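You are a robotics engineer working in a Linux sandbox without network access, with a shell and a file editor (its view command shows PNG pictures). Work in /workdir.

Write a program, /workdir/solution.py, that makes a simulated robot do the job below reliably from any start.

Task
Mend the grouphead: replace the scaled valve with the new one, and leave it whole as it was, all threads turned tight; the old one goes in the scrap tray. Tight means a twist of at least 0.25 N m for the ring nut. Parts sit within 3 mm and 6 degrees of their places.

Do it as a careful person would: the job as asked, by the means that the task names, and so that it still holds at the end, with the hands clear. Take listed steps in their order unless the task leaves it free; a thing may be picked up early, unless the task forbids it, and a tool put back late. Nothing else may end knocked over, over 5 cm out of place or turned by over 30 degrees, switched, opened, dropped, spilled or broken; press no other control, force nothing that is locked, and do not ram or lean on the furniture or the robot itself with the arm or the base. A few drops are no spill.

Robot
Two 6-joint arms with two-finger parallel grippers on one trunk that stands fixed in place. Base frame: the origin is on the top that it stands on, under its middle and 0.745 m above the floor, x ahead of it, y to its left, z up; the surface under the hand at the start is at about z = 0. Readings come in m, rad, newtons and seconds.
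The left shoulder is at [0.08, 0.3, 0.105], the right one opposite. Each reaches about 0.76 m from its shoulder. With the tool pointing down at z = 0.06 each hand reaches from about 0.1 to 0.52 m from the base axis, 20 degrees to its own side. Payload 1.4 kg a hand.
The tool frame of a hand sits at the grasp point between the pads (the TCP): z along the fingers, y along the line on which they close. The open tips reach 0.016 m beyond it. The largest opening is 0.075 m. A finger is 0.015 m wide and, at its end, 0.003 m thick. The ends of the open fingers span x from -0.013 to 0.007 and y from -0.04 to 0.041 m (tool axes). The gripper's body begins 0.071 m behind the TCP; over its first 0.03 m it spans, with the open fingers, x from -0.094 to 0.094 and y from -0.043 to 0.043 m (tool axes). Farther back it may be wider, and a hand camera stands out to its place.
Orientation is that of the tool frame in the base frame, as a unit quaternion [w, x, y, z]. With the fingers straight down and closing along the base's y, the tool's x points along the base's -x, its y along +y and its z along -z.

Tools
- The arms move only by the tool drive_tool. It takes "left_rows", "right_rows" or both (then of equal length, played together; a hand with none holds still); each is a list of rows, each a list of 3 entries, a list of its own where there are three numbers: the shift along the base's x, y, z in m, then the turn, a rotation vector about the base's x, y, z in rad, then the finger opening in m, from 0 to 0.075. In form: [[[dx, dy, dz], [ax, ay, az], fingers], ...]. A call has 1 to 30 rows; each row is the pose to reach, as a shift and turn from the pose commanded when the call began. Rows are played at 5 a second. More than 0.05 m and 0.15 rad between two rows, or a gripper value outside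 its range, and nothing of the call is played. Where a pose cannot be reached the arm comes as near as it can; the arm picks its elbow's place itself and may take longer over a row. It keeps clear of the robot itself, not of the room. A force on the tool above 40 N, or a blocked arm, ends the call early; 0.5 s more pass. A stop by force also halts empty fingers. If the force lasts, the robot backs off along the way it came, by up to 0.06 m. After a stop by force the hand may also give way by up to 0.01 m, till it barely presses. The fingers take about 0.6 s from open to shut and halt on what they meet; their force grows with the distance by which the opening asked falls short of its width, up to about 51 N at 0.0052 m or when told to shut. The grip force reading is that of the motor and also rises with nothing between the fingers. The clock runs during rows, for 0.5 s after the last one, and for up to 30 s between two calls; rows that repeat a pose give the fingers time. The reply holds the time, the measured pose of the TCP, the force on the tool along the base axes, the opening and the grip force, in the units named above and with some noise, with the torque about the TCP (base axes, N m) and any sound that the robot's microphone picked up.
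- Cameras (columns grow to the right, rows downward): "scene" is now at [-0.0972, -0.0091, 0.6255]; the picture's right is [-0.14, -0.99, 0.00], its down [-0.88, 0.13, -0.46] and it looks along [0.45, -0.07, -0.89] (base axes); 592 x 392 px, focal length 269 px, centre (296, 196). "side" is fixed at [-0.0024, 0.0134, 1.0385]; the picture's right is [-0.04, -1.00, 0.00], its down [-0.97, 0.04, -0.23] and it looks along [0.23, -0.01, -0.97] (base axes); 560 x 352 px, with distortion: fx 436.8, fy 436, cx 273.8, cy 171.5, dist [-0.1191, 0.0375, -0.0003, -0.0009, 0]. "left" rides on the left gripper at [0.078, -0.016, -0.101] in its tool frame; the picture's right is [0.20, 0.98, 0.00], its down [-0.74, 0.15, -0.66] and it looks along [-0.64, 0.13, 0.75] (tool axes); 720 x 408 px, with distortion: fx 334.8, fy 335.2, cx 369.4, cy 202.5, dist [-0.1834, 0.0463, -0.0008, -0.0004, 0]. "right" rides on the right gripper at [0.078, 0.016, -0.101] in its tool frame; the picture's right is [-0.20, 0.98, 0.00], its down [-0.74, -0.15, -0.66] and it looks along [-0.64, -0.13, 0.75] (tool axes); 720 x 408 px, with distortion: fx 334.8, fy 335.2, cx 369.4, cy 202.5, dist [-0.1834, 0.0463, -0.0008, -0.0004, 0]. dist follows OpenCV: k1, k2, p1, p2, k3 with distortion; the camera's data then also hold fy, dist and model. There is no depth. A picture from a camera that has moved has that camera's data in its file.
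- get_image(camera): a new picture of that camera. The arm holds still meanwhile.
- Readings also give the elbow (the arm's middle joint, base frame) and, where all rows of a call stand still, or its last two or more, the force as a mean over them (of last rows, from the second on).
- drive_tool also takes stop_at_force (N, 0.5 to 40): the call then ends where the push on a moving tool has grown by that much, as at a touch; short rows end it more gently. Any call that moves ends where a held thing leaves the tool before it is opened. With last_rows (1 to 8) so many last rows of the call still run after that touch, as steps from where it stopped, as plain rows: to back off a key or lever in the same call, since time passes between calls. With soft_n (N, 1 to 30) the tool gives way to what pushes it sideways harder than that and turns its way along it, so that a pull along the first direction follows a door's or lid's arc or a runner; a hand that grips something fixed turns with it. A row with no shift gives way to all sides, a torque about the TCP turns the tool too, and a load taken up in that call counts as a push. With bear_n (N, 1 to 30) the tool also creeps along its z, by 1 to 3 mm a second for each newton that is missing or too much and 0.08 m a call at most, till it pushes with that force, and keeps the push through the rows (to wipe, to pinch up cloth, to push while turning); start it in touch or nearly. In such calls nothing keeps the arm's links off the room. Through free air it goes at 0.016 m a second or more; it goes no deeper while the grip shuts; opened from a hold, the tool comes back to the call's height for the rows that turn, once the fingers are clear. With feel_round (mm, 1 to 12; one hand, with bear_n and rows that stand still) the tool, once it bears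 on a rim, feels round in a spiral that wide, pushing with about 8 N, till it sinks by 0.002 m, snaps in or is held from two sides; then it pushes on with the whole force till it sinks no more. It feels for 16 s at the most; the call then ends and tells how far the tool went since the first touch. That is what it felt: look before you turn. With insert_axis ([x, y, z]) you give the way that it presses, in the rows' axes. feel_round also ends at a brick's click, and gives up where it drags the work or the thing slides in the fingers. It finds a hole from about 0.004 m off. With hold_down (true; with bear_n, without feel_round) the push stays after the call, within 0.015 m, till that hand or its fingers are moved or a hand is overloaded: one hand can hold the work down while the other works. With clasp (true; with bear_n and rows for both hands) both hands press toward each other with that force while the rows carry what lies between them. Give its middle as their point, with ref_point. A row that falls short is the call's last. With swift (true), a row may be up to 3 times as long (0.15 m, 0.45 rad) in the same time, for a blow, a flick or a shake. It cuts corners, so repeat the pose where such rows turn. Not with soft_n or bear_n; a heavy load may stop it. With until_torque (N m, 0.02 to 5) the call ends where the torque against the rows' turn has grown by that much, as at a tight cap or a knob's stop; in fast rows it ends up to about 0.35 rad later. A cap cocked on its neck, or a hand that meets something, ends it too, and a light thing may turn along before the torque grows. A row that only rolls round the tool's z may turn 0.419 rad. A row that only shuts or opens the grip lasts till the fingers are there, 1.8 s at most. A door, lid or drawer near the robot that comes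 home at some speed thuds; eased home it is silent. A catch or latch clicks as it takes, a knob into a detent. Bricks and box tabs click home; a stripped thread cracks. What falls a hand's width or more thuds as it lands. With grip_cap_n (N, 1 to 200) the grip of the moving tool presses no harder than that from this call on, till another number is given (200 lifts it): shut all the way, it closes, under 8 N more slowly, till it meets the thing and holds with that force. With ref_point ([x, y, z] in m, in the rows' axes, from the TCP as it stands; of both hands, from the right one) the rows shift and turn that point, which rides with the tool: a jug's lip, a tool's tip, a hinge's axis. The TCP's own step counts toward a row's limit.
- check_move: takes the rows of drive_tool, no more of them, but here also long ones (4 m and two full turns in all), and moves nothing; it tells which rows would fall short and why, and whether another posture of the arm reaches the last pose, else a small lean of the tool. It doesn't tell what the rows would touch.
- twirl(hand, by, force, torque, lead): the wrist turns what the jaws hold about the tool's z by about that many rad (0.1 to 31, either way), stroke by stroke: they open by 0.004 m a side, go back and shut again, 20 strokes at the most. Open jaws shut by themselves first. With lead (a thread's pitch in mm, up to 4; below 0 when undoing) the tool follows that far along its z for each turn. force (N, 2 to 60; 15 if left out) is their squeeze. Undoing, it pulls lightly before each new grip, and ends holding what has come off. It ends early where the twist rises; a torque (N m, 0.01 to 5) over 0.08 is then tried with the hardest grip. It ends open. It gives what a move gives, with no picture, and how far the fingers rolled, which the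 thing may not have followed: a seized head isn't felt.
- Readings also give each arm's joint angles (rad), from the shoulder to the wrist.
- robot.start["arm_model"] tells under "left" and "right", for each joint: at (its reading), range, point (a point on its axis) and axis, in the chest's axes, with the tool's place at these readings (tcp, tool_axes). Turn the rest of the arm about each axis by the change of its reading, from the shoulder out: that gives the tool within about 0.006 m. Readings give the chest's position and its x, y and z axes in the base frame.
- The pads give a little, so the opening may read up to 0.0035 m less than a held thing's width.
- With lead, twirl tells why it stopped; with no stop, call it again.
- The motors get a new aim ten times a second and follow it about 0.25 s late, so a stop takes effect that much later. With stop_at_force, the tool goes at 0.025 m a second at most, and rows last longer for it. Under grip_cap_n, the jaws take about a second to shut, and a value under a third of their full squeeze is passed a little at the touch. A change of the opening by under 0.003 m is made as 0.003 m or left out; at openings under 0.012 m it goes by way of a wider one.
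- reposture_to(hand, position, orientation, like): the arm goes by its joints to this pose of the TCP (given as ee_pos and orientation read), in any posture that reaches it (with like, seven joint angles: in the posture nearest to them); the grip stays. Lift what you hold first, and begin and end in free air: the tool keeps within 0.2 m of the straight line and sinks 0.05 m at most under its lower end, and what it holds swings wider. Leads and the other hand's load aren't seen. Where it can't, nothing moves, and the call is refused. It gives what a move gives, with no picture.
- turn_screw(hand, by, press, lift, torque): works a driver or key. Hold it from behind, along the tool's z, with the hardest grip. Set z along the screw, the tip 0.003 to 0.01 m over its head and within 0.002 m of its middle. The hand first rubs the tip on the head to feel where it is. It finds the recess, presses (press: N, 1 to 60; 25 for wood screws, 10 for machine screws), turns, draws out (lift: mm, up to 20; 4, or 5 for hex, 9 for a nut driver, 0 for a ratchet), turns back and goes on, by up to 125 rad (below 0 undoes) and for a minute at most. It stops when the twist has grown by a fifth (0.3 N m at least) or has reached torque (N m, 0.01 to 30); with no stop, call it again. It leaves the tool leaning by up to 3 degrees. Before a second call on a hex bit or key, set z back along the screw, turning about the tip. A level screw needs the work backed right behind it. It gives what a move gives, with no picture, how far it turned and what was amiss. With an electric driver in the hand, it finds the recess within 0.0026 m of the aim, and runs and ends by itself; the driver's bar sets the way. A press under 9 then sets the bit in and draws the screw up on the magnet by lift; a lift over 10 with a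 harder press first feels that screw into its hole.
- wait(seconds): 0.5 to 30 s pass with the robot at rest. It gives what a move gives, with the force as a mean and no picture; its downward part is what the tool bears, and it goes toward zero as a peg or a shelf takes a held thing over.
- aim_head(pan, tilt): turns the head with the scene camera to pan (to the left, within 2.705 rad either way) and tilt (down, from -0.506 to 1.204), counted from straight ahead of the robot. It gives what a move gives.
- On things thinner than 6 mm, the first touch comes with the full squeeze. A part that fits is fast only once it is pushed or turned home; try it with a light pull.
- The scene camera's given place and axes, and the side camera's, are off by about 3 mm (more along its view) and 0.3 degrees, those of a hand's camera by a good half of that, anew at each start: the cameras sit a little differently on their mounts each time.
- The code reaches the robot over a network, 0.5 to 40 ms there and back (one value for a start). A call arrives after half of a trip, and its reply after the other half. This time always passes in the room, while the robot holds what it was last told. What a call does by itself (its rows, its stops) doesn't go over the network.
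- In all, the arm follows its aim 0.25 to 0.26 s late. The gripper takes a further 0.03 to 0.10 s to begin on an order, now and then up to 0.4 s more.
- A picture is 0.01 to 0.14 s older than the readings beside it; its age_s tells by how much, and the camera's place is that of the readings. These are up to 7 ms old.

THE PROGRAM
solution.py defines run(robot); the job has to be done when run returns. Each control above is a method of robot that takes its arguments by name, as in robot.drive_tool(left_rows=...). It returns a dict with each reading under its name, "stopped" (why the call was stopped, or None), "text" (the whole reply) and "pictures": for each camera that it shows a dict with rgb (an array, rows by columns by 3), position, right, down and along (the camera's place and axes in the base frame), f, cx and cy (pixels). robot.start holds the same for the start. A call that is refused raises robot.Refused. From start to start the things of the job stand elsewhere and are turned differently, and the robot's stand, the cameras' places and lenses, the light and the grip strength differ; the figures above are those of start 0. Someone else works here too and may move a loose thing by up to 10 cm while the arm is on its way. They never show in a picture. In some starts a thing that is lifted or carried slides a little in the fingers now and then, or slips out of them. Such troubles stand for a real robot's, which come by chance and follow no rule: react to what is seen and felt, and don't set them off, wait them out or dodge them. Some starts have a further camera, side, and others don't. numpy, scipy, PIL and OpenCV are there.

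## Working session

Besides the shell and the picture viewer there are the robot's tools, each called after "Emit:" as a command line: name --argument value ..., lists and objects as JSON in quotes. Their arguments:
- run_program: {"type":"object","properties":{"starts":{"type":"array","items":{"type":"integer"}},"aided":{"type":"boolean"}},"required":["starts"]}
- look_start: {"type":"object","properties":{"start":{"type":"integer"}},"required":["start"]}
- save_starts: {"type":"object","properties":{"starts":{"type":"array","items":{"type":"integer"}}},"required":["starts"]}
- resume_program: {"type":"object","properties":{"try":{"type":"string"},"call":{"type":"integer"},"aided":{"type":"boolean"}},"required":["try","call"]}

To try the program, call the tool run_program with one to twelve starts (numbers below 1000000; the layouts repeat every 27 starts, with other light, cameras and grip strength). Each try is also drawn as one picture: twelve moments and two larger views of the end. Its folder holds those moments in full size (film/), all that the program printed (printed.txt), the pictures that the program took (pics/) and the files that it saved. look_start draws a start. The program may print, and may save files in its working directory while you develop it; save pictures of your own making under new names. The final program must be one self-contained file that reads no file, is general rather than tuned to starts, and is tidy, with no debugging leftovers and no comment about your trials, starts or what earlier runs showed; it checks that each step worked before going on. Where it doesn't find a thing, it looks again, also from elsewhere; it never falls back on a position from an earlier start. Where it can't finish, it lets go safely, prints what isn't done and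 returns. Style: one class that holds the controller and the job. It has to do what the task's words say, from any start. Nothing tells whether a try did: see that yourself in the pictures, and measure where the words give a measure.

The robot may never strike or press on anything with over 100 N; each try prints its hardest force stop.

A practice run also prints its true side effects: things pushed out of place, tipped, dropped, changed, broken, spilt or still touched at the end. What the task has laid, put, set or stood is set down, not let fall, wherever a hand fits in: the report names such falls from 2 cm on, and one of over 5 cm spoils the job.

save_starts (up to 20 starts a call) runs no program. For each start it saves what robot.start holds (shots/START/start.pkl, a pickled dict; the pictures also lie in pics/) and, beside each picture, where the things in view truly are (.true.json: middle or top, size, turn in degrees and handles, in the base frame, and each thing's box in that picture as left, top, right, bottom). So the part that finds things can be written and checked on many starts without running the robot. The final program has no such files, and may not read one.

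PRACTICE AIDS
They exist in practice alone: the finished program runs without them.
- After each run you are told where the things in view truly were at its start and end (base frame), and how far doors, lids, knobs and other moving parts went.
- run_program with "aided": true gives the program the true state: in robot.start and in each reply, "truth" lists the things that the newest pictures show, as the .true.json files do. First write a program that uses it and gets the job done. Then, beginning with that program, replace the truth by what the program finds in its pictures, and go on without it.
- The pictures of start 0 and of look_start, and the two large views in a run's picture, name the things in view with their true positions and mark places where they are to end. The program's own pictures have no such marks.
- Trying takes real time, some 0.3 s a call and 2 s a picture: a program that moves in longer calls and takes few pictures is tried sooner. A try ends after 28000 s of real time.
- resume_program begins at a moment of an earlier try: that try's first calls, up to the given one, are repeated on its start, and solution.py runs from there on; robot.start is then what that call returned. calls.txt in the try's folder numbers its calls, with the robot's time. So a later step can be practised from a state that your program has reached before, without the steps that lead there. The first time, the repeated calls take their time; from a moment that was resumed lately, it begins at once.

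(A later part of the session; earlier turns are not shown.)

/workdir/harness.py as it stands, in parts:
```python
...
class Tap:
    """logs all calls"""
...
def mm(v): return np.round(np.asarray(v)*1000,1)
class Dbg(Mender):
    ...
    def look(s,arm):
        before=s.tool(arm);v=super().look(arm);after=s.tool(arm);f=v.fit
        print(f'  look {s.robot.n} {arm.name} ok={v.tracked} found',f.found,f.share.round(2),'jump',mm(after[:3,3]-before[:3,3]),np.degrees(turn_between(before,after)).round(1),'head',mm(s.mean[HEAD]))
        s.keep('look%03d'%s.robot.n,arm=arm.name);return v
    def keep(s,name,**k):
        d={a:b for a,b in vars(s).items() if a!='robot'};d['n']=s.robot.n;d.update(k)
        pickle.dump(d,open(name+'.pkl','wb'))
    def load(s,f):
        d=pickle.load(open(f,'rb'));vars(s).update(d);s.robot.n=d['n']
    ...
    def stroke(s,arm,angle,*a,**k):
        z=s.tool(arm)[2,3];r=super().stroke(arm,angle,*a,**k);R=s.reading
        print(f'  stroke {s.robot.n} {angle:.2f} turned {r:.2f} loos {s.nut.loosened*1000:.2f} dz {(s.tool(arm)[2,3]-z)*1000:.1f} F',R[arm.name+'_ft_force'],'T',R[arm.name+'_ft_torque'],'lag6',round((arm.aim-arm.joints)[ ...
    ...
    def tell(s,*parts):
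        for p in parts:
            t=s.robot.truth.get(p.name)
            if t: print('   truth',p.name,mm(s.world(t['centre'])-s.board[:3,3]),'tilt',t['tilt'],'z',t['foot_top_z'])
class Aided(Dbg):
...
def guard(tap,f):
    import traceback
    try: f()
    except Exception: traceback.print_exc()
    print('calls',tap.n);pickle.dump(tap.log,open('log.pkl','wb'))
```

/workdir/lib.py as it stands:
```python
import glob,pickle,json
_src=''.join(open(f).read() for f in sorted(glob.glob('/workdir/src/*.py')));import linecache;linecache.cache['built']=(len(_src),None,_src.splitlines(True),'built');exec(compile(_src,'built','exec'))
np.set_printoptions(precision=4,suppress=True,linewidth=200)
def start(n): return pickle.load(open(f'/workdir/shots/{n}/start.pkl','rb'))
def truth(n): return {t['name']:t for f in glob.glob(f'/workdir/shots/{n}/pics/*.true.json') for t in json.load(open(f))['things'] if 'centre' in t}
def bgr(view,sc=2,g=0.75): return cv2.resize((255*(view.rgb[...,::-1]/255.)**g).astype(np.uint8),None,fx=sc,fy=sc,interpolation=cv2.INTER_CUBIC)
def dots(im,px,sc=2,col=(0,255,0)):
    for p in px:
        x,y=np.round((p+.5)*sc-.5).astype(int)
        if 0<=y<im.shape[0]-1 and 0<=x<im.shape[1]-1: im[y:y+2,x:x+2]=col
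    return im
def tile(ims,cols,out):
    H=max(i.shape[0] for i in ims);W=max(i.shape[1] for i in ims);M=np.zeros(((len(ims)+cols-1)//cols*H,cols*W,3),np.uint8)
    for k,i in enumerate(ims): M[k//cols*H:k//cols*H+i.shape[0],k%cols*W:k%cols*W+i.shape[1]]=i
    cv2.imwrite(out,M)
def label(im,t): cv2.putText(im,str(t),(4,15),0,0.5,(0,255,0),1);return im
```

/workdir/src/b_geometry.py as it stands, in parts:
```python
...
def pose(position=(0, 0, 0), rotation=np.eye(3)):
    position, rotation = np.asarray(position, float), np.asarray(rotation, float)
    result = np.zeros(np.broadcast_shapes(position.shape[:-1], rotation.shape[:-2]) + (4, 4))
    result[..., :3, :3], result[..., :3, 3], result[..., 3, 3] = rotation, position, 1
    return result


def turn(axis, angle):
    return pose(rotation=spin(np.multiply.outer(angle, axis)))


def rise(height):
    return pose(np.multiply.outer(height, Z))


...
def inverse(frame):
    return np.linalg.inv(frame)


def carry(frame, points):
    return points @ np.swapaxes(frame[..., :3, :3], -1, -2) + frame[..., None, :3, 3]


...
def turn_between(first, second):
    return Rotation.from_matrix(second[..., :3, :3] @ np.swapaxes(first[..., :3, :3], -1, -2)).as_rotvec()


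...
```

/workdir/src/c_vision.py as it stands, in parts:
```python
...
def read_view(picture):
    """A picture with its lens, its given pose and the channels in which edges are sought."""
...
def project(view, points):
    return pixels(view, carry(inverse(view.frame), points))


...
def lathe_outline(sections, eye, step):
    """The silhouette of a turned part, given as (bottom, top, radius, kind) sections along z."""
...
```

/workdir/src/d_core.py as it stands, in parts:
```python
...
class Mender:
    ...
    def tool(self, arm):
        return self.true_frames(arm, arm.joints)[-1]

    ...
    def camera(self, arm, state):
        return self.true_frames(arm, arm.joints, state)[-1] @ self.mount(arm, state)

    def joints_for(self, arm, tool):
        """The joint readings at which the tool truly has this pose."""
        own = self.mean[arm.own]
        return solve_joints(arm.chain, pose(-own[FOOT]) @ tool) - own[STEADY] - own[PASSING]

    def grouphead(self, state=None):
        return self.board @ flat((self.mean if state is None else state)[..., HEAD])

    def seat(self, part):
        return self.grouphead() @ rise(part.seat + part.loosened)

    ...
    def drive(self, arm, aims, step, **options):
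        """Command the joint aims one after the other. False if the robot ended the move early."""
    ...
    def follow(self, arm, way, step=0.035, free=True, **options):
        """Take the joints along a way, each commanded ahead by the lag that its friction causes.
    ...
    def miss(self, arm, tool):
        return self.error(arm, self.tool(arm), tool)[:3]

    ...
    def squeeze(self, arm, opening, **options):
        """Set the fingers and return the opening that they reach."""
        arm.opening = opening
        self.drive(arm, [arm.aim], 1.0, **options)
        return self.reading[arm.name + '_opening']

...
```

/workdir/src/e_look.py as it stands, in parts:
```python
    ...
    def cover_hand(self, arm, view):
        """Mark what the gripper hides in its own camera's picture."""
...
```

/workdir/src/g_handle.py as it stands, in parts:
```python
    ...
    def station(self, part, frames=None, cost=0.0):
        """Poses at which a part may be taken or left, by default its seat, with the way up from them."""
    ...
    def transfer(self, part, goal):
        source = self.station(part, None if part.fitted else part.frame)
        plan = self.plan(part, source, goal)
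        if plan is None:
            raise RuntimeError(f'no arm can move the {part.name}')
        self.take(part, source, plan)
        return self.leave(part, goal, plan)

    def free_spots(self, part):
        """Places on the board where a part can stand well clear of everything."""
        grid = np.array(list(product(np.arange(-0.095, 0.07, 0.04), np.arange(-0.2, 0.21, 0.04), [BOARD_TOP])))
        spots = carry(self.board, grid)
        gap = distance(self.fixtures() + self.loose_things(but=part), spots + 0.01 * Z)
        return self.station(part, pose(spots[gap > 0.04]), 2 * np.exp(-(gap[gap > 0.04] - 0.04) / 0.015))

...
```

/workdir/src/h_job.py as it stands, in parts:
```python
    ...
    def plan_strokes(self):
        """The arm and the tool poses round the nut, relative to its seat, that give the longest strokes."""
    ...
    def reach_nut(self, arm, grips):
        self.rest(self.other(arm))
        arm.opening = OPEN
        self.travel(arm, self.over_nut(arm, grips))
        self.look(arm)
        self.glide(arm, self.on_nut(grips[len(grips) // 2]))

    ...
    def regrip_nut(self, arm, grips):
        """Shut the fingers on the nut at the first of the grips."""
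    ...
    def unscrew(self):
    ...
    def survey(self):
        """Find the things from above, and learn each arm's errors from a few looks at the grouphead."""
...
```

View /workdir/tmp/m.png

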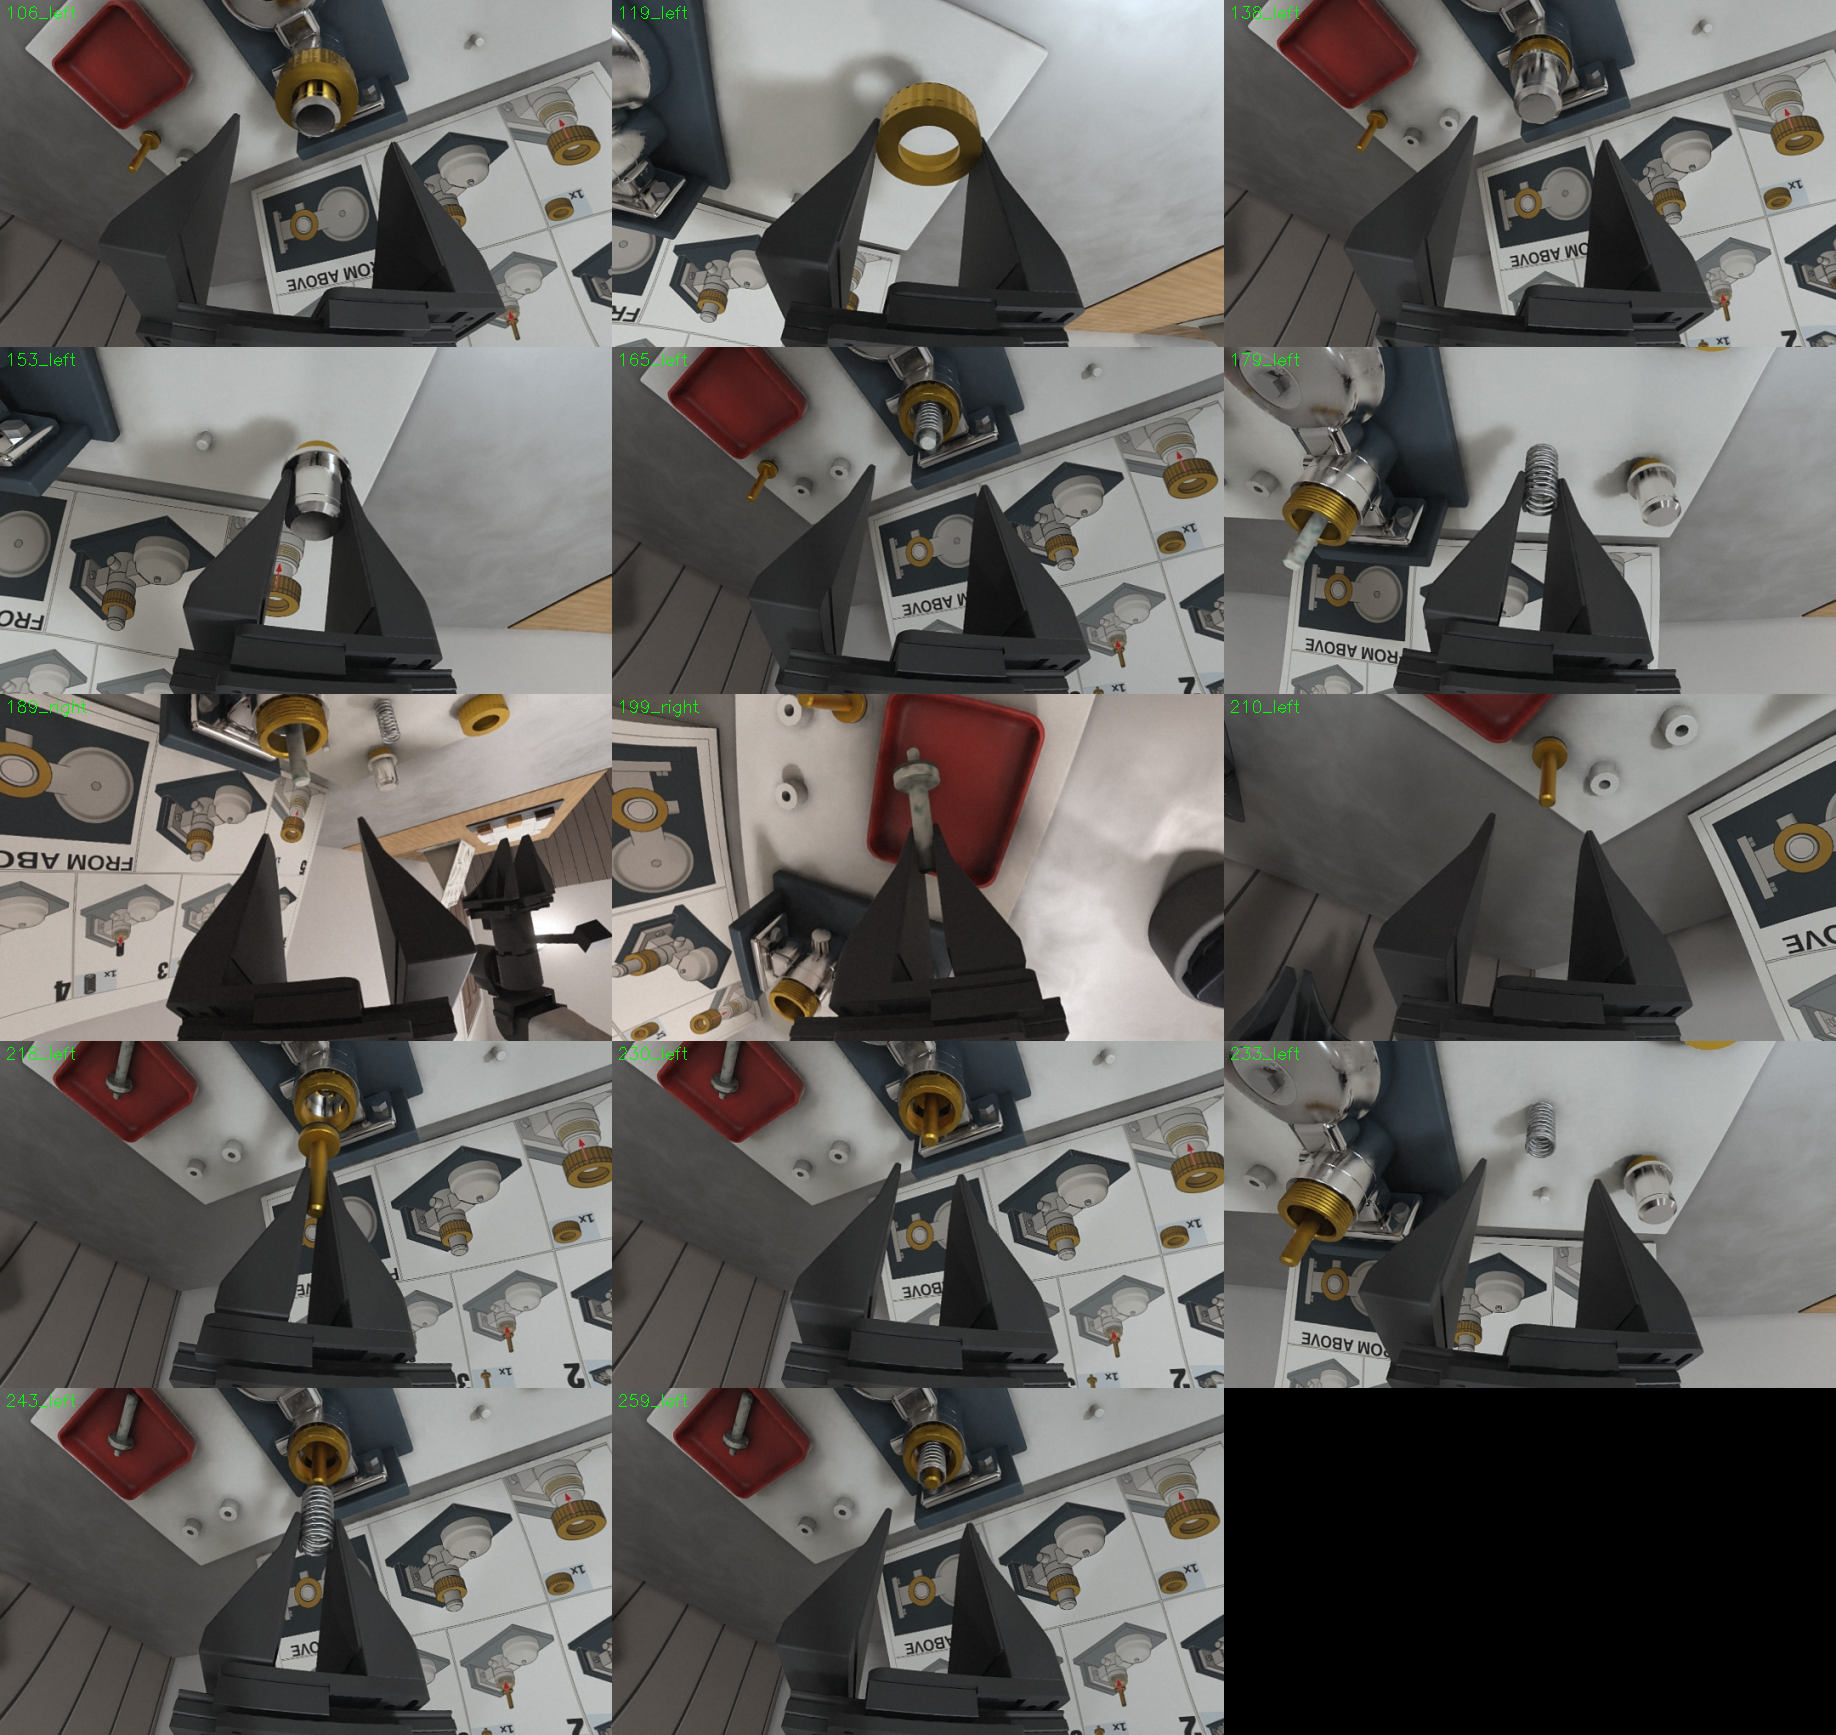

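```bash
cd /workdir; cat > solution.py <<'E'
import sys;sys.path.insert(0,'/workdir')
from harness import *
def run(robot):
    tap=Tap(robot);m=Aided(tap)
    def job():
        m.survey();m.unscrew()
        for p in(m.nut,m.cover):
            m.transfer(p,m.free_spots(p));m.keep('after_'+p.name.split()[-1])
        for p in(m.cover,m.nut):
            m.transfer(p,m.station(p));m.look(m.arms[0]);m.keep('fitted_'+p.name.split()[-1]);m.tell(p)
        arm,grips=m.plan_strokes();grips=grips[::-1]
        m.reach_nut(arm,grips)
        for i in range(9):
            m.regrip_nut(arm,grips);m.tell(m.nut);m.keep('gripped%d'%i)
            m.stroke(arm,-0.1*(len(grips)-1),0.0015,until_torque=0.3)
            st=m.reading['stopped']
            if st: break
            m.squeeze(arm,OPEN)
        print(m.reading['text'])
        m.look(arm);m.tell(m.nut);m.keep('stopped')
    guard(tap,job)
E
```

```text
(no output)
```

Emit:
run_program --starts '[1]' --aided true

```text
start 1: the program ran to its end; ended at 399 s after 203 calls; force stops 0; side effects: group nut is still touched; picture: runs/014_start1/film.png
truly, at the start (base frame, m): new valve middle [0.4, -0.05, 0.043], turned -139.0 degrees; valve cover middle [0.35, 0.175, 0.108], turned -90.0 degrees; ring nut middle [0.35, 0.175, 0.096], turned -90.0 degrees; scrap tray top [0.28, 0.01, 0.016], turned 90.0 degrees; spare grouphead middle [0.328, 0.175, 0.055], turned -90.0 degrees; white parts board middle [0.335, 0.175, 0.014], turned -90.0 degrees; grouphead leaflet middle [0.623, 0.316, 0.133], turned -90.0 degrees; scrap tray middle [0.28, 0.01, 0.023], turned -90.0 degrees
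truly, at the end (base frame, m): new valve middle [0.4, -0.05, 0.043], turned -139.0 degrees; valve cover middle [0.35, 0.175, 0.108], turned -93.0 degrees; ring nut middle [0.35, 0.175, 0.096], turned 91.0 degrees; scrap tray top [0.28, 0.01, 0.016], turned 90.0 degrees; spare grouphead middle [0.327, 0.175, 0.055], turned -90.0 degrees; white parts board middle [0.335, 0.175, 0.014], turned -90.0 degrees; scrap tray middle [0.28, 0.01, 0.023], turned -90.0 degrees; grouphead leaflet middle [0.623, 0.316, 0.133], turned -90.0 degrees
0.07] lag6 -0.024
  look 174 left ok=True found [33. 32.] [0.8  0.97] jump [-0.8 -0.8  0.5] [ 0.   0.  -0.2] head [-0.2 -0.1  3.3]
  settle 175 n=1 miss [-0.1 -0.1 -0. ]
   truth ring nut [ -0.   0. 100.] tilt 0 z [0.091, 0.11]
  stroke 178 -3.70 turned -3.69 loos 2.88 dz -1.2 F [2.6, -1.2, 2.6] T [0.06, 0.31, 0.03] lag6 -0.016
  look 182 left ok=True found [31. 33.] [0.84 1.  ] jump [-0.3 -0.6  0.4] [ 0.1 -0.  -0.2] head [-0.2 -0.1  3. ]
  settle 182 n=0 miss [0.2 0.6 1.1]
   truth ring nut [-0.  0. 99.] tilt 0 z [0.089, 0.108]
  stroke 185 -3.70 turned -3.69 loos 1.70 dz -1.3 F [3.4, -2.0, 3.1] T [0.18, 0.29, 0.08] lag6 -0.019
  look 189 left ok=True found [30. 33.] [0.86 0.97] jump [-0.2 -0.3  0.7] [ 0.  -0.1 -0.1] head [-0.2 -0.   1.4]
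  settle 191 n=2 miss [-0.2 -0.1  0.7]
   truth ring nut [-0.  0. 98.] tilt 0 z [0.088, 0.107]
  stroke 194 -3.70 turned -3.69 loos 0.53 dz -1.2 F [3.6, -1.6, 1.7] T [0.07, 0.23, 0.06] lag6 -0.018
  look 198 left ok=True found [29. 32.] [0.83 1.  ] jump [-0.4 -0.5  0.4] [ 0.  -0.  -0.2] head [-0.2  0.1  3.2]
  settle 200 n=2 miss [ 0.  -0.2  0.4]
   truth ring nut [-0.  0. 97.] tilt 0 z [0.087, 0.106]
   !! 202 drive_tool ['stopped in row 8 (left hand): the torque grew by the amount asked; the commanded pose is now the measured one']
  stroke 202 -3.70 turned -0.60 loos 0.34 dz -0.1 F [2.0, -0.4, 1.2] T [-0.04, -0.1, -0.09] lag6 0.0
clock: 399.4
left_ee_pos: [0.3522, 0.175, 0.1065]
left_orientation: [-0.009, -0.423, 0.906, -0.004]
left_ft_force: [2.0, -0.4, 1.2]
left_ft_torque: [-0.04, -0.1, -0.09]
left_opening: 0.0476
left_gripper_force: 37.1
left_joint angles: [0.269, 0.243, 0.0, 1.63, 1.278, 1.552, 1.143]
left_elbow: [0.1402, 0.2781, 0.3608]
right_ee_pos: [0.2938, -0.3552, 0.1511]
right_orientation: [0.002, 0.051, 0.999, 0.016]
right_ft_force: [-0.4, 0.2, 0.2]
right_ft_torque: [0.05, 0.01, -0.02]
right_opening: 0.0751
right_gripper_force: 0.1
right_joint angles: [-0.229, 0.051, 0.0, 1.67, 1.424, 1.539, -0.126]
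right_elbow: [0.092, -0.308, 0.3691]
left joints allow a turn about the tool's z of: [3.316, -0.873]
chest position: [0.0, 0.0, 0.1051]
chest axes: [[1.0, 0.0, 0.0], [0.0, 1.0, 0.0], [0.0, 0.0, 1.0]]
head pan, tilt: [0.258, 1.112]
stopped in row 8 (left hand): the torque grew by the amount asked; the commanded pose is now the measured one
  look 203 left ok=True found [51. 39.] [0.91 0.98] jump [0.4 0.1 0.2] [-0.  -0.1  0. ] head [ 0.1 -0.5 -1. ]
   truth ring nut [-0.  0. 96.] tilt 0 z [0.087, 0.106]
calls 203
```

```bash
cd /workdir; grep -v 'look ' runs/014_start1/printed.txt | cut -c1-170 | head -70
```

```text
  settle 19 n=1 miss [-0.9 -0.1  0.1]
  stroke 22 3.70 turned 3.70 loos 1.18 dz -0.5 F [2.3, -0.8, 0.8] T [-0.06, -0.29, -0.02] lag6 0.012
  settle 27 n=1 miss [-0.3  0.1 -0. ]
  stroke 30 3.70 turned 3.69 loos 2.35 dz 0.4 F [2.3, -1.7, 1.5] T [0.08, -0.32, -0.1] lag6 0.019
  settle 35 n=1 miss [-0.3  0.5  0. ]
  stroke 38 3.70 turned 3.69 loos 3.53 dz 0.6 F [2.2, -0.5, 1.2] T [-0.05, -0.11, -0.06] lag6 0.008
  settle 42 n=0 miss [-0.7 -0.1 -0.7]
  stroke 45 3.70 turned 3.69 loos 4.70 dz 0.3 F [3.8, -0.1, 0.8] T [0.03, 0.02, -0.07] lag6 0.01
  settle 49 n=0 miss [-0.5 -0.6  0. ]
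  stroke 52 3.70 turned 3.70 loos 5.88 dz 0.5 F [7.2, -1.6, 3.3] T [0.19, 0.66, -0.09] lag6 -0.003
  rises False
  settle 58 n=0 miss [ 0.2 -0.8  0.4]
  stroke 61 3.70 turned 3.70 loos 7.06 dz -0.3 F [2.3, -0.4, 0.5] T [0.08, 0.01, 0.0] lag6 0.009
  rises True
 plan ring nut: left cost 0.50 lean 5 roll [-0.03  0.06] goal [0.2487 0.3828 0.012 ] 0.7s
  settle 69 n=1 miss [-1.   0.3 -1. ]
  settle 71 n=2 miss [-0.2  0.3 -0.3]
   held ring nut belief-truth [ 0.5  0.2 -0.1] tilt 1 in hand [ 1.8  0.  20.5]
  settle 77 n=1 miss [-0.7  0.2 -2.5]
  lower 79 n=2 miss [-0.7  0.4  0.2] F [-1.4, -1.3, 4.8]
 plan valve cover: left cost 0.46 lean 9 roll [-0.04  0.02] goal [0.3687 0.3827 0.012 ] 0.4s
  settle 85 n=1 miss [ 0.4 -1.2  1.3]
  settle 86 n=1 miss [-0.8 -0.  -0.2]
   held valve cover belief-truth [0.6 0.3 0. ] tilt 0 in hand [ 5.5  0.  34.1]
  settle 92 n=1 miss [ 0.5 -1.  -0.2]
  lower 94 n=2 miss [ 0.1  0.  -0.3] F [0.7, -0.6, 5.1]
 plan valve cover: left cost 0.35 lean 9 roll [ 0.02 -0.04] goal [0.3437 0.1829 0.085 ] 0.5s
   confirm valve cover [ 0.1  0.  -0. ]
  settle 99 n=1 miss [-0.1  0.  -0.4]
  settle 100 n=1 miss [-0.4  0.4  0.8]
   held valve cover belief-truth [0.9 0.6 0.9] tilt 0 in hand [ 5.1 -0.  33.5]
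  settle 109 n=4 miss [ 0.4 -0.3  0.4]
  lower 118 n=9 miss [-0.2 -0.2  0.6] F [5.3, -1.6, 3.6]
   truth valve cover [ -0.   0. 108.] tilt 0 z [0.085, 0.131]
 plan ring nut: left cost 0.51 lean 5 roll [ 0.06 -0.03] goal [0.3438 0.1829 0.0934] 0.2s
   confirm ring nut [ 0.3  1.4 -0.5]
  settle 125 n=1 miss [-0.6 -0.3  0.3]
  settle 129 n=4 miss [-0.3  0.1 -0.8]
   held ring nut belief-truth [0.4 0.2 0.1] tilt 0 in hand [ 1.1 -0.  19.2]
  settle 140 n=6 miss [ 0.6  0.3 -0.7]
  lower 148 n=8 miss [ 0.5 -0.3 -0.1] F [1.3, 0.7, 4.9]
   truth ring nut [ -0.   0. 103.] tilt 0 z [0.093, 0.112]
  settle 158 n=2 miss [ 0.2 -0.2 -1.3]
   truth ring nut [ -0.   0. 103.] tilt 0 z [0.093, 0.112]
  stroke 161 -3.70 turned -3.70 loos 5.22 dz -1.2 F [5.0, -1.8, 2.7] T [0.27, 0.47, 0.06] lag6 -0.009
  settle 167 n=2 miss [-0.3 -0.3 -1.2]
   truth ring nut [ -0.   0. 101.] tilt 0 z [0.092, 0.111]
  stroke 170 -3.70 turned -3.68 loos 4.05 dz -1.2 F [3.1, -1.4, 1.5] T [-0.22, -0.02, 0.07] lag6 -0.024
  settle 175 n=1 miss [-0.1 -0.1 -0. ]
   truth ring nut [ -0.   0. 100.] tilt 0 z [0.091, 0.11]
  stroke 178 -3.70 turned -3.69 loos 2.88 dz -1.2 F [2.6, -1.2, 2.6] T [0.06, 0.31, 0.03] lag6 -0.016
  settle 182 n=0 miss [0.2 0.6 1.1]
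   truth ring nut [-0.  0. 99.] tilt 0 z [0.089, 0.108]
  stroke 185 -3.70 turned -3.69 loos 1.70 dz -1.3 F [3.4, -2.0, 3.1] T [0.18, 0.29, 0.08] lag6 -0.019
  settle 191 n=2 miss [-0.2 -0.1  0.7]
   truth ring nut [-0.  0. 98.] tilt 0 z [0.088, 0.107]
  stroke 194 -3.70 turned -3.69 loos 0.53 dz -1.2 F [3.6, -1.6, 1.7] T [0.07, 0.23, 0.06] lag6 -0.018
  settle 200 n=2 miss [ 0.  -0.2  0.4]
   truth ring nut [-0.  0. 97.] tilt 0 z [0.087, 0.106]
   !! 202 drive_tool ['stopped in row 8 (left hand): the torque grew by the amount asked; the commanded pose is now the measured one']
  stroke 202 -3.70 turned -0.60 loos 0.34 dz -0.1 F [2.0, -0.4, 1.2] T [-0.04, -0.1, -0.09] lag6 0.0
clock: 399.4
left_ee_pos: [0.3522, 0.175, 0.1065]
left_orientation: [-0.009, -0.423, 0.906, -0.004]
left_ft_force: [2.0, -0.4, 1.2]
left_ft_torque: [-0.04, -0.1, -0.09]
left_opening: 0.0476
left_gripper_force: 37.1
left_joint angles: [0.269, 0.243, 0.0, 1.63, 1.278, 1.552, 1.143]
left_elbow: [0.1402, 0.2781, 0.3608]
```

View /workdir/runs/014_start1/film.png

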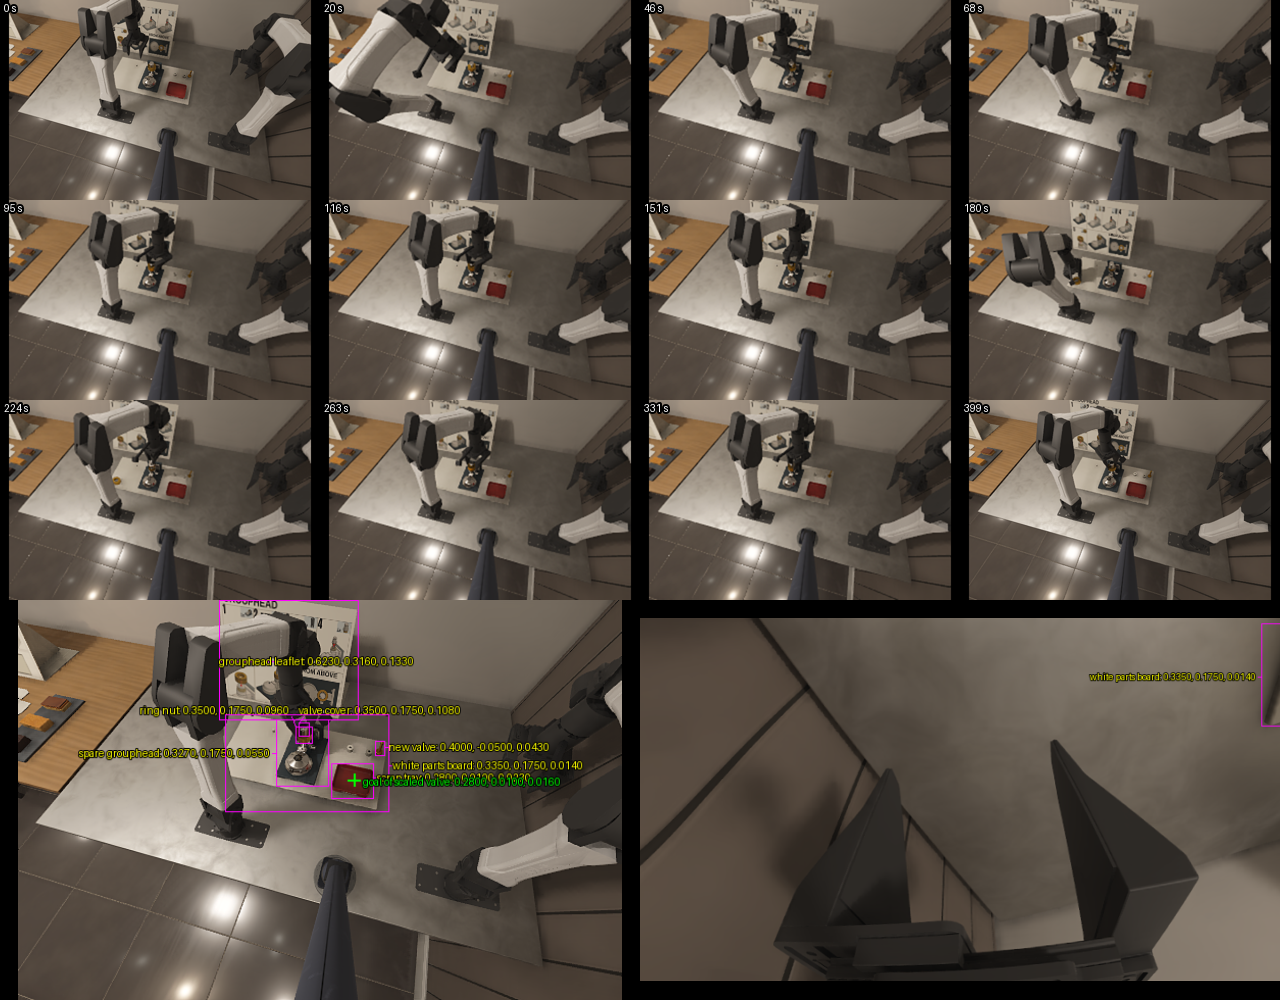

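```bash
cd /workdir; cat > solution.py <<'E'
import sys;sys.path.insert(0,'/workdir')
from harness import *
def run(robot):
    now=robot.start;robot.start=start(1);tap=Tap(robot);m=Aided(tap);m.load('/workdir/runs/014_start1/stopped.pkl')
    def job():
        arm=m.arms[0];q0=arm.joints[5]
        for i in range(14):
            aim=arm.aim.copy();aim[5]+=0.025;m.drive(arm,[aim],1.0);R=m.reading
            print(i,'cmd %.3f q %.3f lag %.3f'%(aim[5]-q0,arm.joints[5]-q0,aim[5]-arm.joints[5]),'T',R['left_ft_torque'],'F',R['left_ft_force'])
            if i%2:
                tap.get_image(camera='scene');print('    yaw',[tap.truth[k]['yaw'] for k in('ring nut','spare grouphead')],tap.truth['spare grouphead']['centre'])
    guard(tap,job)
E
```

```text
(no output)
```

Emit:
resume_program --try "runs/014_start1" --call 203 --aided true

```text
start 1: the program ran to its end; ended at 413 s after 21 calls; force stops 0; side effects: group nut is still touched; picture: runs/015_start1/film.png
truly, at the start (base frame, m): new valve middle [0.4, -0.05, 0.043], turned -139.0 degrees; valve cover middle [0.35, 0.175, 0.108], turned -90.0 degrees; ring nut middle [0.35, 0.175, 0.096], turned -90.0 degrees; scrap tray top [0.28, 0.01, 0.016], turned 90.0 degrees; spare grouphead middle [0.328, 0.175, 0.055], turned -90.0 degrees; white parts board middle [0.335, 0.175, 0.014], turned -90.0 degrees; grouphead leaflet middle [0.623, 0.316, 0.133], turned -90.0 degrees; scrap tray middle [0.28, 0.01, 0.023], turned -90.0 degrees
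truly, at the end (base frame, m): new valve middle [0.4, -0.05, 0.043], turned -139.0 degrees; valve cover middle [0.35, 0.174, 0.108], turned -93.0 degrees; ring nut middle [0.35, 0.175, 0.097], turned 110.0 degrees; scrap tray top [0.28, 0.01, 0.016], turned 90.0 degrees; spare grouphead middle [0.328, 0.175, 0.055], turned -90.0 degrees; white parts board middle [0.335, 0.175, 0.014], turned -90.0 degrees; scrap tray middle [0.28, 0.01, 0.023], turned -90.0 degrees; grouphead leaflet middle [0.623, 0.316, 0.133], turned -90.0 degrees
0 cmd 0.025 q 0.004 lag 0.021 T [-0.22, -0.25, -0.23] F [2.0, 0.7, 2.5]
1 cmd 0.050 q 0.012 lag 0.038 T [-0.03, -0.04, -0.39] F [2.7, 0.8, 2.3]
    yaw [92.0, -90.0] [0.327, 0.175, 0.055]
2 cmd 0.075 q 0.040 lag 0.035 T [-0.38, -0.35, -0.27] F [1.0, 1.7, 2.0]
3 cmd 0.100 q 0.065 lag 0.035 T [-0.36, -0.45, -0.29] F [-0.5, 1.9, 1.3]
    yaw [94.0, -90.0] [0.327, 0.175, 0.055]
4 cmd 0.125 q 0.103 lag 0.022 T [-0.45, -0.58, -0.18] F [-1.5, 2.1, 1.4]
5 cmd 0.150 q 0.124 lag 0.026 T [-0.33, -0.56, -0.15] F [-1.4, 2.8, 2.5]
    yaw [98.0, -90.0] [0.328, 0.175, 0.055]
6 cmd 0.175 q 0.150 lag 0.025 T [-0.35, -0.65, -0.1] F [-3.1, 1.7, 1.3]
7 cmd 0.200 q 0.182 lag 0.018 T [-0.4, -0.57, -0.18] F [-0.8, 3.0, 1.3]
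    yaw [101.0, -90.0] [0.328, 0.175, 0.055]
8 cmd 0.225 q 0.201 lag 0.024 T [-0.38, -0.47, -0.13] F [-2.1, 1.9, 0.2]
9 cmd 0.250 q 0.229 lag 0.021 T [-0.42, -0.59, -0.08] F [-1.7, 3.0, -0.1]
    yaw [104.0, -90.0] [0.328, 0.175, 0.055]
10 cmd 0.275 q 0.257 lag 0.018 T [-0.27, -0.38, -0.1] F [0.4, 3.2, 2.8]
11 cmd 0.300 q 0.274 lag 0.026 T [-0.29, -0.45, -0.12] F [-0.4, 3.1, 0.8]
    yaw [106.0, -90.0] [0.328, 0.175, 0.055]
12 cmd 0.325 q 0.306 lag 0.019 T [-0.32, -0.55, -0.09] F [-2.6, 1.4, 1.4]
13 cmd 0.350 q 0.327 lag 0.023 T [-0.38, -0.49, -0.14] F [-2.6, 2.4, 0.6]
    yaw [110.0, -90.0] [0.328, 0.175, 0.055]
calls 224
```

```bash
cd /workdir; sed -i 's/aim\[5\]+=0.025/aim[5]-=0.025/; s/range(14)/range(20)/' solution.py
```

```text
(no output)
```

Emit:
resume_program --try "runs/014_start1" --call 203 --aided true

```text
start 1: the program ran to its end; ended at 418 s after 30 calls; force stops 0; side effects: group nut is still touched; picture: runs/016_start1/film.png
truly, at the start (base frame, m): new valve middle [0.4, -0.05, 0.043], turned -139.0 degrees; valve cover middle [0.35, 0.175, 0.108], turned -90.0 degrees; ring nut middle [0.35, 0.175, 0.096], turned -90.0 degrees; scrap tray top [0.28, 0.01, 0.016], turned 90.0 degrees; spare grouphead middle [0.328, 0.175, 0.055], turned -90.0 degrees; white parts board middle [0.335, 0.175, 0.014], turned -90.0 degrees; grouphead leaflet middle [0.623, 0.316, 0.133], turned -90.0 degrees; scrap tray middle [0.28, 0.01, 0.023], turned -90.0 degrees
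truly, at the end (base frame, m): new valve middle [0.4, -0.05, 0.043], turned -139.0 degrees; valve cover middle [0.35, 0.175, 0.108], turned -93.0 degrees; ring nut middle [0.35, 0.175, 0.096], turned 85.0 degrees; scrap tray top [0.28, 0.01, 0.016], turned 90.0 degrees; spare grouphead middle [0.327, 0.175, 0.055], turned -90.0 degrees; white parts board middle [0.335, 0.175, 0.014], turned -90.0 degrees; scrap tray middle [0.28, 0.01, 0.023], turned -90.0 degrees; grouphead leaflet middle [0.623, 0.316, 0.133], turned -90.0 degrees
0 cmd -0.025 q -0.003 lag -0.022 T [-0.02, 0.0, 0.05] F [1.5, 0.1, 1.3]
1 cmd -0.050 q -0.003 lag -0.047 T [0.03, 0.08, 0.12] F [1.3, -0.3, 1.2]
    yaw [91.0, -90.0] [0.327, 0.175, 0.055]
2 cmd -0.075 q -0.007 lag -0.068 T [0.28, 0.39, 0.26] F [4.5, -2.2, 2.4]
3 cmd -0.100 q -0.024 lag -0.076 T [0.32, 0.39, 0.35] F [1.6, -2.3, 1.2]
    yaw [91.0, -90.0] [0.327, 0.175, 0.055]
4 cmd -0.125 q -0.047 lag -0.078 T [0.33, 0.4, 0.34] F [3.1, -2.5, 1.8]
5 cmd -0.150 q -0.070 lag -0.080 T [0.32, 0.42, 0.4] F [2.9, -2.6, 0.5]
    yaw [90.0, -90.0] [0.327, 0.175, 0.055]
6 cmd -0.175 q -0.101 lag -0.074 T [0.31, 0.34, 0.39] F [2.2, -2.9, 0.4]
7 cmd -0.200 q -0.127 lag -0.073 T [0.42, 0.46, 0.22] F [2.5, -3.0, 0.2]
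    yaw [90.0, -90.0] [0.327, 0.175, 0.055]
8 cmd -0.225 q -0.157 lag -0.068 T [0.32, 0.43, 0.27] F [2.1, -1.5, -0.1]
9 cmd -0.250 q -0.174 lag -0.076 T [0.32, 0.44, 0.29] F [3.4, -2.1, 1.6]
    yaw [90.0, -90.0] [0.327, 0.175, 0.055]
10 cmd -0.275 q -0.194 lag -0.081 T [0.43, 0.54, 0.32] F [3.0, -3.5, 0.6]
11 cmd -0.300 q -0.204 lag -0.096 T [0.41, 0.5, 0.48] F [1.8, -3.4, 0.4]
    yaw [90.0, -90.0] [0.327, 0.175, 0.055]
12 cmd -0.325 q -0.225 lag -0.100 T [0.48, 0.51, 0.47] F [3.9, -4.5, 1.6]
13 cmd -0.350 q -0.244 lag -0.106 T [0.5, 0.5, 0.53] F [2.8, -4.3, 0.2]
    yaw [89.0, -90.0] [0.327, 0.175, 0.055]
14 cmd -0.375 q -0.260 lag -0.115 T [0.4, 0.48, 0.59] F [2.5, -3.5, -0.8]
15 cmd -0.400 q -0.281 lag -0.119 T [0.55, 0.48, 0.59] F [1.9, -3.6, 0.0]
    yaw [87.0, -90.0] [0.327, 0.175, 0.055]
16 cmd -0.425 q -0.302 lag -0.123 T [0.57, 0.49, 0.75] F [3.6, -4.9, 0.2]
17 cmd -0.450 q -0.324 lag -0.126 T [0.67, 0.5, 0.69] F [3.2, -5.6, -0.5]
    yaw [86.0, -90.0] [0.327, 0.175, 0.055]
18 cmd -0.475 q -0.340 lag -0.135 T [0.64, 0.55, 0.73] F [3.0, -5.0, -0.4]
19 cmd -0.500 q -0.365 lag -0.135 T [0.64, 0.55, 0.79] F [4.7, -6.2, -0.1]
    yaw [85.0, -90.0] [0.327, 0.175, 0.055]
calls 233
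```

```bash
cd /workdir; cat > solution.py <<'E'
import sys;sys.path.insert(0,'/workdir')
from harness import *
def run(robot):
    now=robot.start;robot.start=start(1);tap=Tap(robot);m=Aided(tap);m.load('/workdir/runs/014_start1/stopped.pkl')
    def job():
        arm=m.arms[0];T0=m.tool(arm);axis=pose(m.seat(m.nut)[:3,3])
        for i in range(16):
            a=-0.025*(i+1)
            m.follow(arm,[m.joints_for(arm,axis@turn(Z,a)@inverse(axis)@T0)],free=False);R=m.reading
            print(i,'cmd %.3f turned %.3f lag %.3f'%(a,turn_between(T0,m.tool(arm))[2],arm.aim[5]-arm.joints[5]),'T',R['left_ft_torque'],'F',R['left_ft_force'],mm(m.miss(arm,T0)),R['left_opening'])
            if i%2:
                tap.get_image(camera='scene');print('    yaw',[tap.truth[k]['yaw'] for k in('ring nut','spare grouphead')],tap.truth['spare grouphead']['centre'])
        for i in range(3): print(tap.wait(seconds=1)['left_ft_torque'])
    guard(tap,job)
E
```

```text
(no output)
```

Emit:
resume_program --try "runs/014_start1" --call 203 --aided true

```text
start 1: the program ran to its end; ended at 419 s after 27 calls; force stops 0; side effects: group nut is still touched; picture: runs/017_start1/film.png
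truly, at the start (base frame, m): new valve middle [0.4, -0.05, 0.043], turned -139.0 degrees; valve cover middle [0.35, 0.175, 0.108], turned -90.0 degrees; ring nut middle [0.35, 0.175, 0.096], turned -90.0 degrees; scrap tray top [0.28, 0.01, 0.016], turned 90.0 degrees; spare grouphead middle [0.328, 0.175, 0.055], turned -90.0 degrees; white parts board middle [0.335, 0.175, 0.014], turned -90.0 degrees; grouphead leaflet middle [0.623, 0.316, 0.133], turned -90.0 degrees; scrap tray middle [0.28, 0.01, 0.023], turned -90.0 degrees
truly, at the end (base frame, m): new valve middle [0.4, -0.05, 0.043], turned -139.0 degrees; valve cover middle [0.35, 0.175, 0.108], turned -93.0 degrees; ring nut middle [0.35, 0.175, 0.096], turned 84.0 degrees; scrap tray top [0.28, 0.01, 0.016], turned 90.0 degrees; spare grouphead middle [0.327, 0.175, 0.055], turned -90.0 degrees; white parts board middle [0.335, 0.175, 0.014], turned -90.0 degrees; scrap tray middle [0.28, 0.01, 0.023], turned -90.0 degrees; grouphead leaflet middle [0.623, 0.316, 0.133], turned -90.0 degrees
0 cmd -0.025 turned -0.002 lag -0.030 T [-0.24, -0.27, 0.13] F [-4.3, 1.7, 0.0] [-0.1  0.1 -0.3] 0.0476
1 cmd -0.050 turned -0.007 lag -0.050 T [0.15, 0.02, 0.21] F [-3.3, 2.3, -0.4] [-0.5 -0.2 -0.2] 0.0476
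    yaw [91.0, -90.0] [0.327, 0.175, 0.055]
2 cmd -0.075 turned -0.019 lag -0.061 T [0.03, -0.01, 0.35] F [-3.7, 0.4, -0.4] [-0.4 -0.1 -0.2] 0.0476
3 cmd -0.100 turned -0.035 lag -0.068 T [0.07, 0.17, 0.35] F [-2.9, 0.8, -0.2] [-0.2 -0.1 -0.2] 0.0476
    yaw [90.0, -90.0] [0.327, 0.175, 0.055]
4 cmd -0.125 turned -0.058 lag -0.070 T [0.13, 0.29, 0.36] F [-3.1, 0.0, 0.2] [ 0.3  0.1 -0.2] 0.0476
5 cmd -0.150 turned -0.089 lag -0.064 T [0.12, 0.31, 0.34] F [-2.5, 0.7, -0.1] [ 1.   0.4 -0.1] 0.0473
    yaw [90.0, -90.0] [0.327, 0.175, 0.055]
6 cmd -0.175 turned -0.117 lag -0.063 T [-0.13, -0.04, 0.36] F [-4.8, 2.6, 0.3] [ 0.7  0.  -0.1] 0.0473
7 cmd -0.200 turned -0.153 lag -0.051 T [0.17, 0.23, 0.21] F [-3.0, 0.5, -0.3] [ 1.1  0.2 -0.1] 0.047
    yaw [90.0, -90.0] [0.327, 0.175, 0.055]
8 cmd -0.225 turned -0.181 lag -0.047 T [0.14, 0.19, 0.22] F [-3.3, 1.1, -0.2] [0.2 0.5 0.2] 0.047
9 cmd -0.250 turned -0.200 lag -0.052 T [0.17, 0.2, 0.24] F [-1.9, 1.0, 0.4] [0.4 0.6 0.1] 0.047
    yaw [90.0, -90.0] [0.327, 0.175, 0.055]
10 cmd -0.275 turned -0.208 lag -0.068 T [0.08, 0.12, 0.37] F [-1.8, 0.2, -0.3] [0.6 0.5 0.1] 0.047
11 cmd -0.300 turned -0.224 lag -0.076 T [-0.13, -0.02, 0.58] F [-1.1, 0.5, 0.6] [0.7 0.6 0.1] 0.047
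    yaw [89.0, -90.0] [0.327, 0.175, 0.055]
12 cmd -0.325 turned -0.244 lag -0.080 T [0.04, -0.01, 0.54] F [-4.5, 0.9, -0.6] [0.6 0.6 0.1] 0.047
13 cmd -0.350 turned -0.262 lag -0.086 T [0.09, 0.11, 0.54] F [-3.0, 0.7, -0.1] [0.6 0.6 0.1] 0.047
    yaw [86.0, -90.0] [0.327, 0.175, 0.055]
14 cmd -0.375 turned -0.283 lag -0.090 T [0.14, 0.17, 0.62] F [-3.3, 1.9, 0.1] [0.7 0.5 0.2] 0.047
15 cmd -0.400 turned -0.300 lag -0.097 T [0.11, 0.16, 0.68] F [-1.9, 0.9, -0.2] [1.5 0.5 0.1] 0.047
    yaw [85.0, -90.0] [0.327, 0.175, 0.055]
[0.21, 0.33, 0.6]
[0.06, 0.25, 0.63]
[0.06, 0.21, 0.61]
calls 230
```

```bash
cd /workdir; cat > rep.py <<'E'
from harness import *
_logs={}
def log(run):
    if run not in _logs: _logs[run]=pickle.load(open(glob.glob(f'/workdir/runs/{run:03d}_*/log.pkl')[0],'rb'))
    return _logs[run]
def state(run,n,cls=Mender):
    d=pickle.load(open(glob.glob(f'/workdir/runs/{run:03d}_*/look{n:03d}.pkl')[0],'rb'));m=cls.__new__(cls);vars(m).update(d)
    for p,spec in zip(m.parts,(NUT,COVER,SPRING,OLD_VALVE,NEW_VALVE)): vars(p).update(spec)
    arm=m.arms[d['arm']=='right'];r=log(run)[n][2];v=read_view(r['pictures'][arm.name]);m.cover_hand(arm,v);v.frame=m.camera(arm,m.mean)
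    m.truth={t['name']:t for t in r.get('truth',[]) if 'centre' in t}
    return m,arm,v
def where(m,arm,part):
    return m.tool(arm)@arm.in_hand if arm.held is part else m.seat(part) if part.fitted else part.frame
def zoom(v,frame,sections,sc=5,half=70,draw=True):
    c=project(v,carry(frame,np.array([[0,0,sections[-1][1]/2]])))[0];x0,y0=np.round(c).astype(int)-half
    im=np.pad(v.rgb,((200,200),(200,200),(0,0)))[y0+200:y0+200+2*half,x0+200:x0+200+2*half]
    im=bgr(Record(rgb=im),sc)
    if draw:
        e=lathe_outline(sections,(inverse(frame)@v.frame)[:3,3],0.001);dots(im,project(v,carry(frame,e[:,:3]))-[x0,y0],sc)
    return im
E
python - <<'E'
from rep import *
ims=[]
for run,n,k in((11,94,0),(11,125,1),(11,226,1),(11,111,1),(11,149,2),(11,198,2),(11,177,4),(11,184,4),(11,167,3),(11,82,0),(11,198,5),(11,184,5)):
    m,arm,v=state(run,n)
    if k==5: ims.append(label(zoom(v,m.grouphead()@rise(0.07),[(0.015,0.027,0.018,BRASS)],3,70),n));continue
    p=m.parts[k];ims.append(label(zoom(v,where(m,arm,p),p.sections,3,70),n))
tile(ims,4,'tmp/m.png')
E
```

```text
(no output)
```

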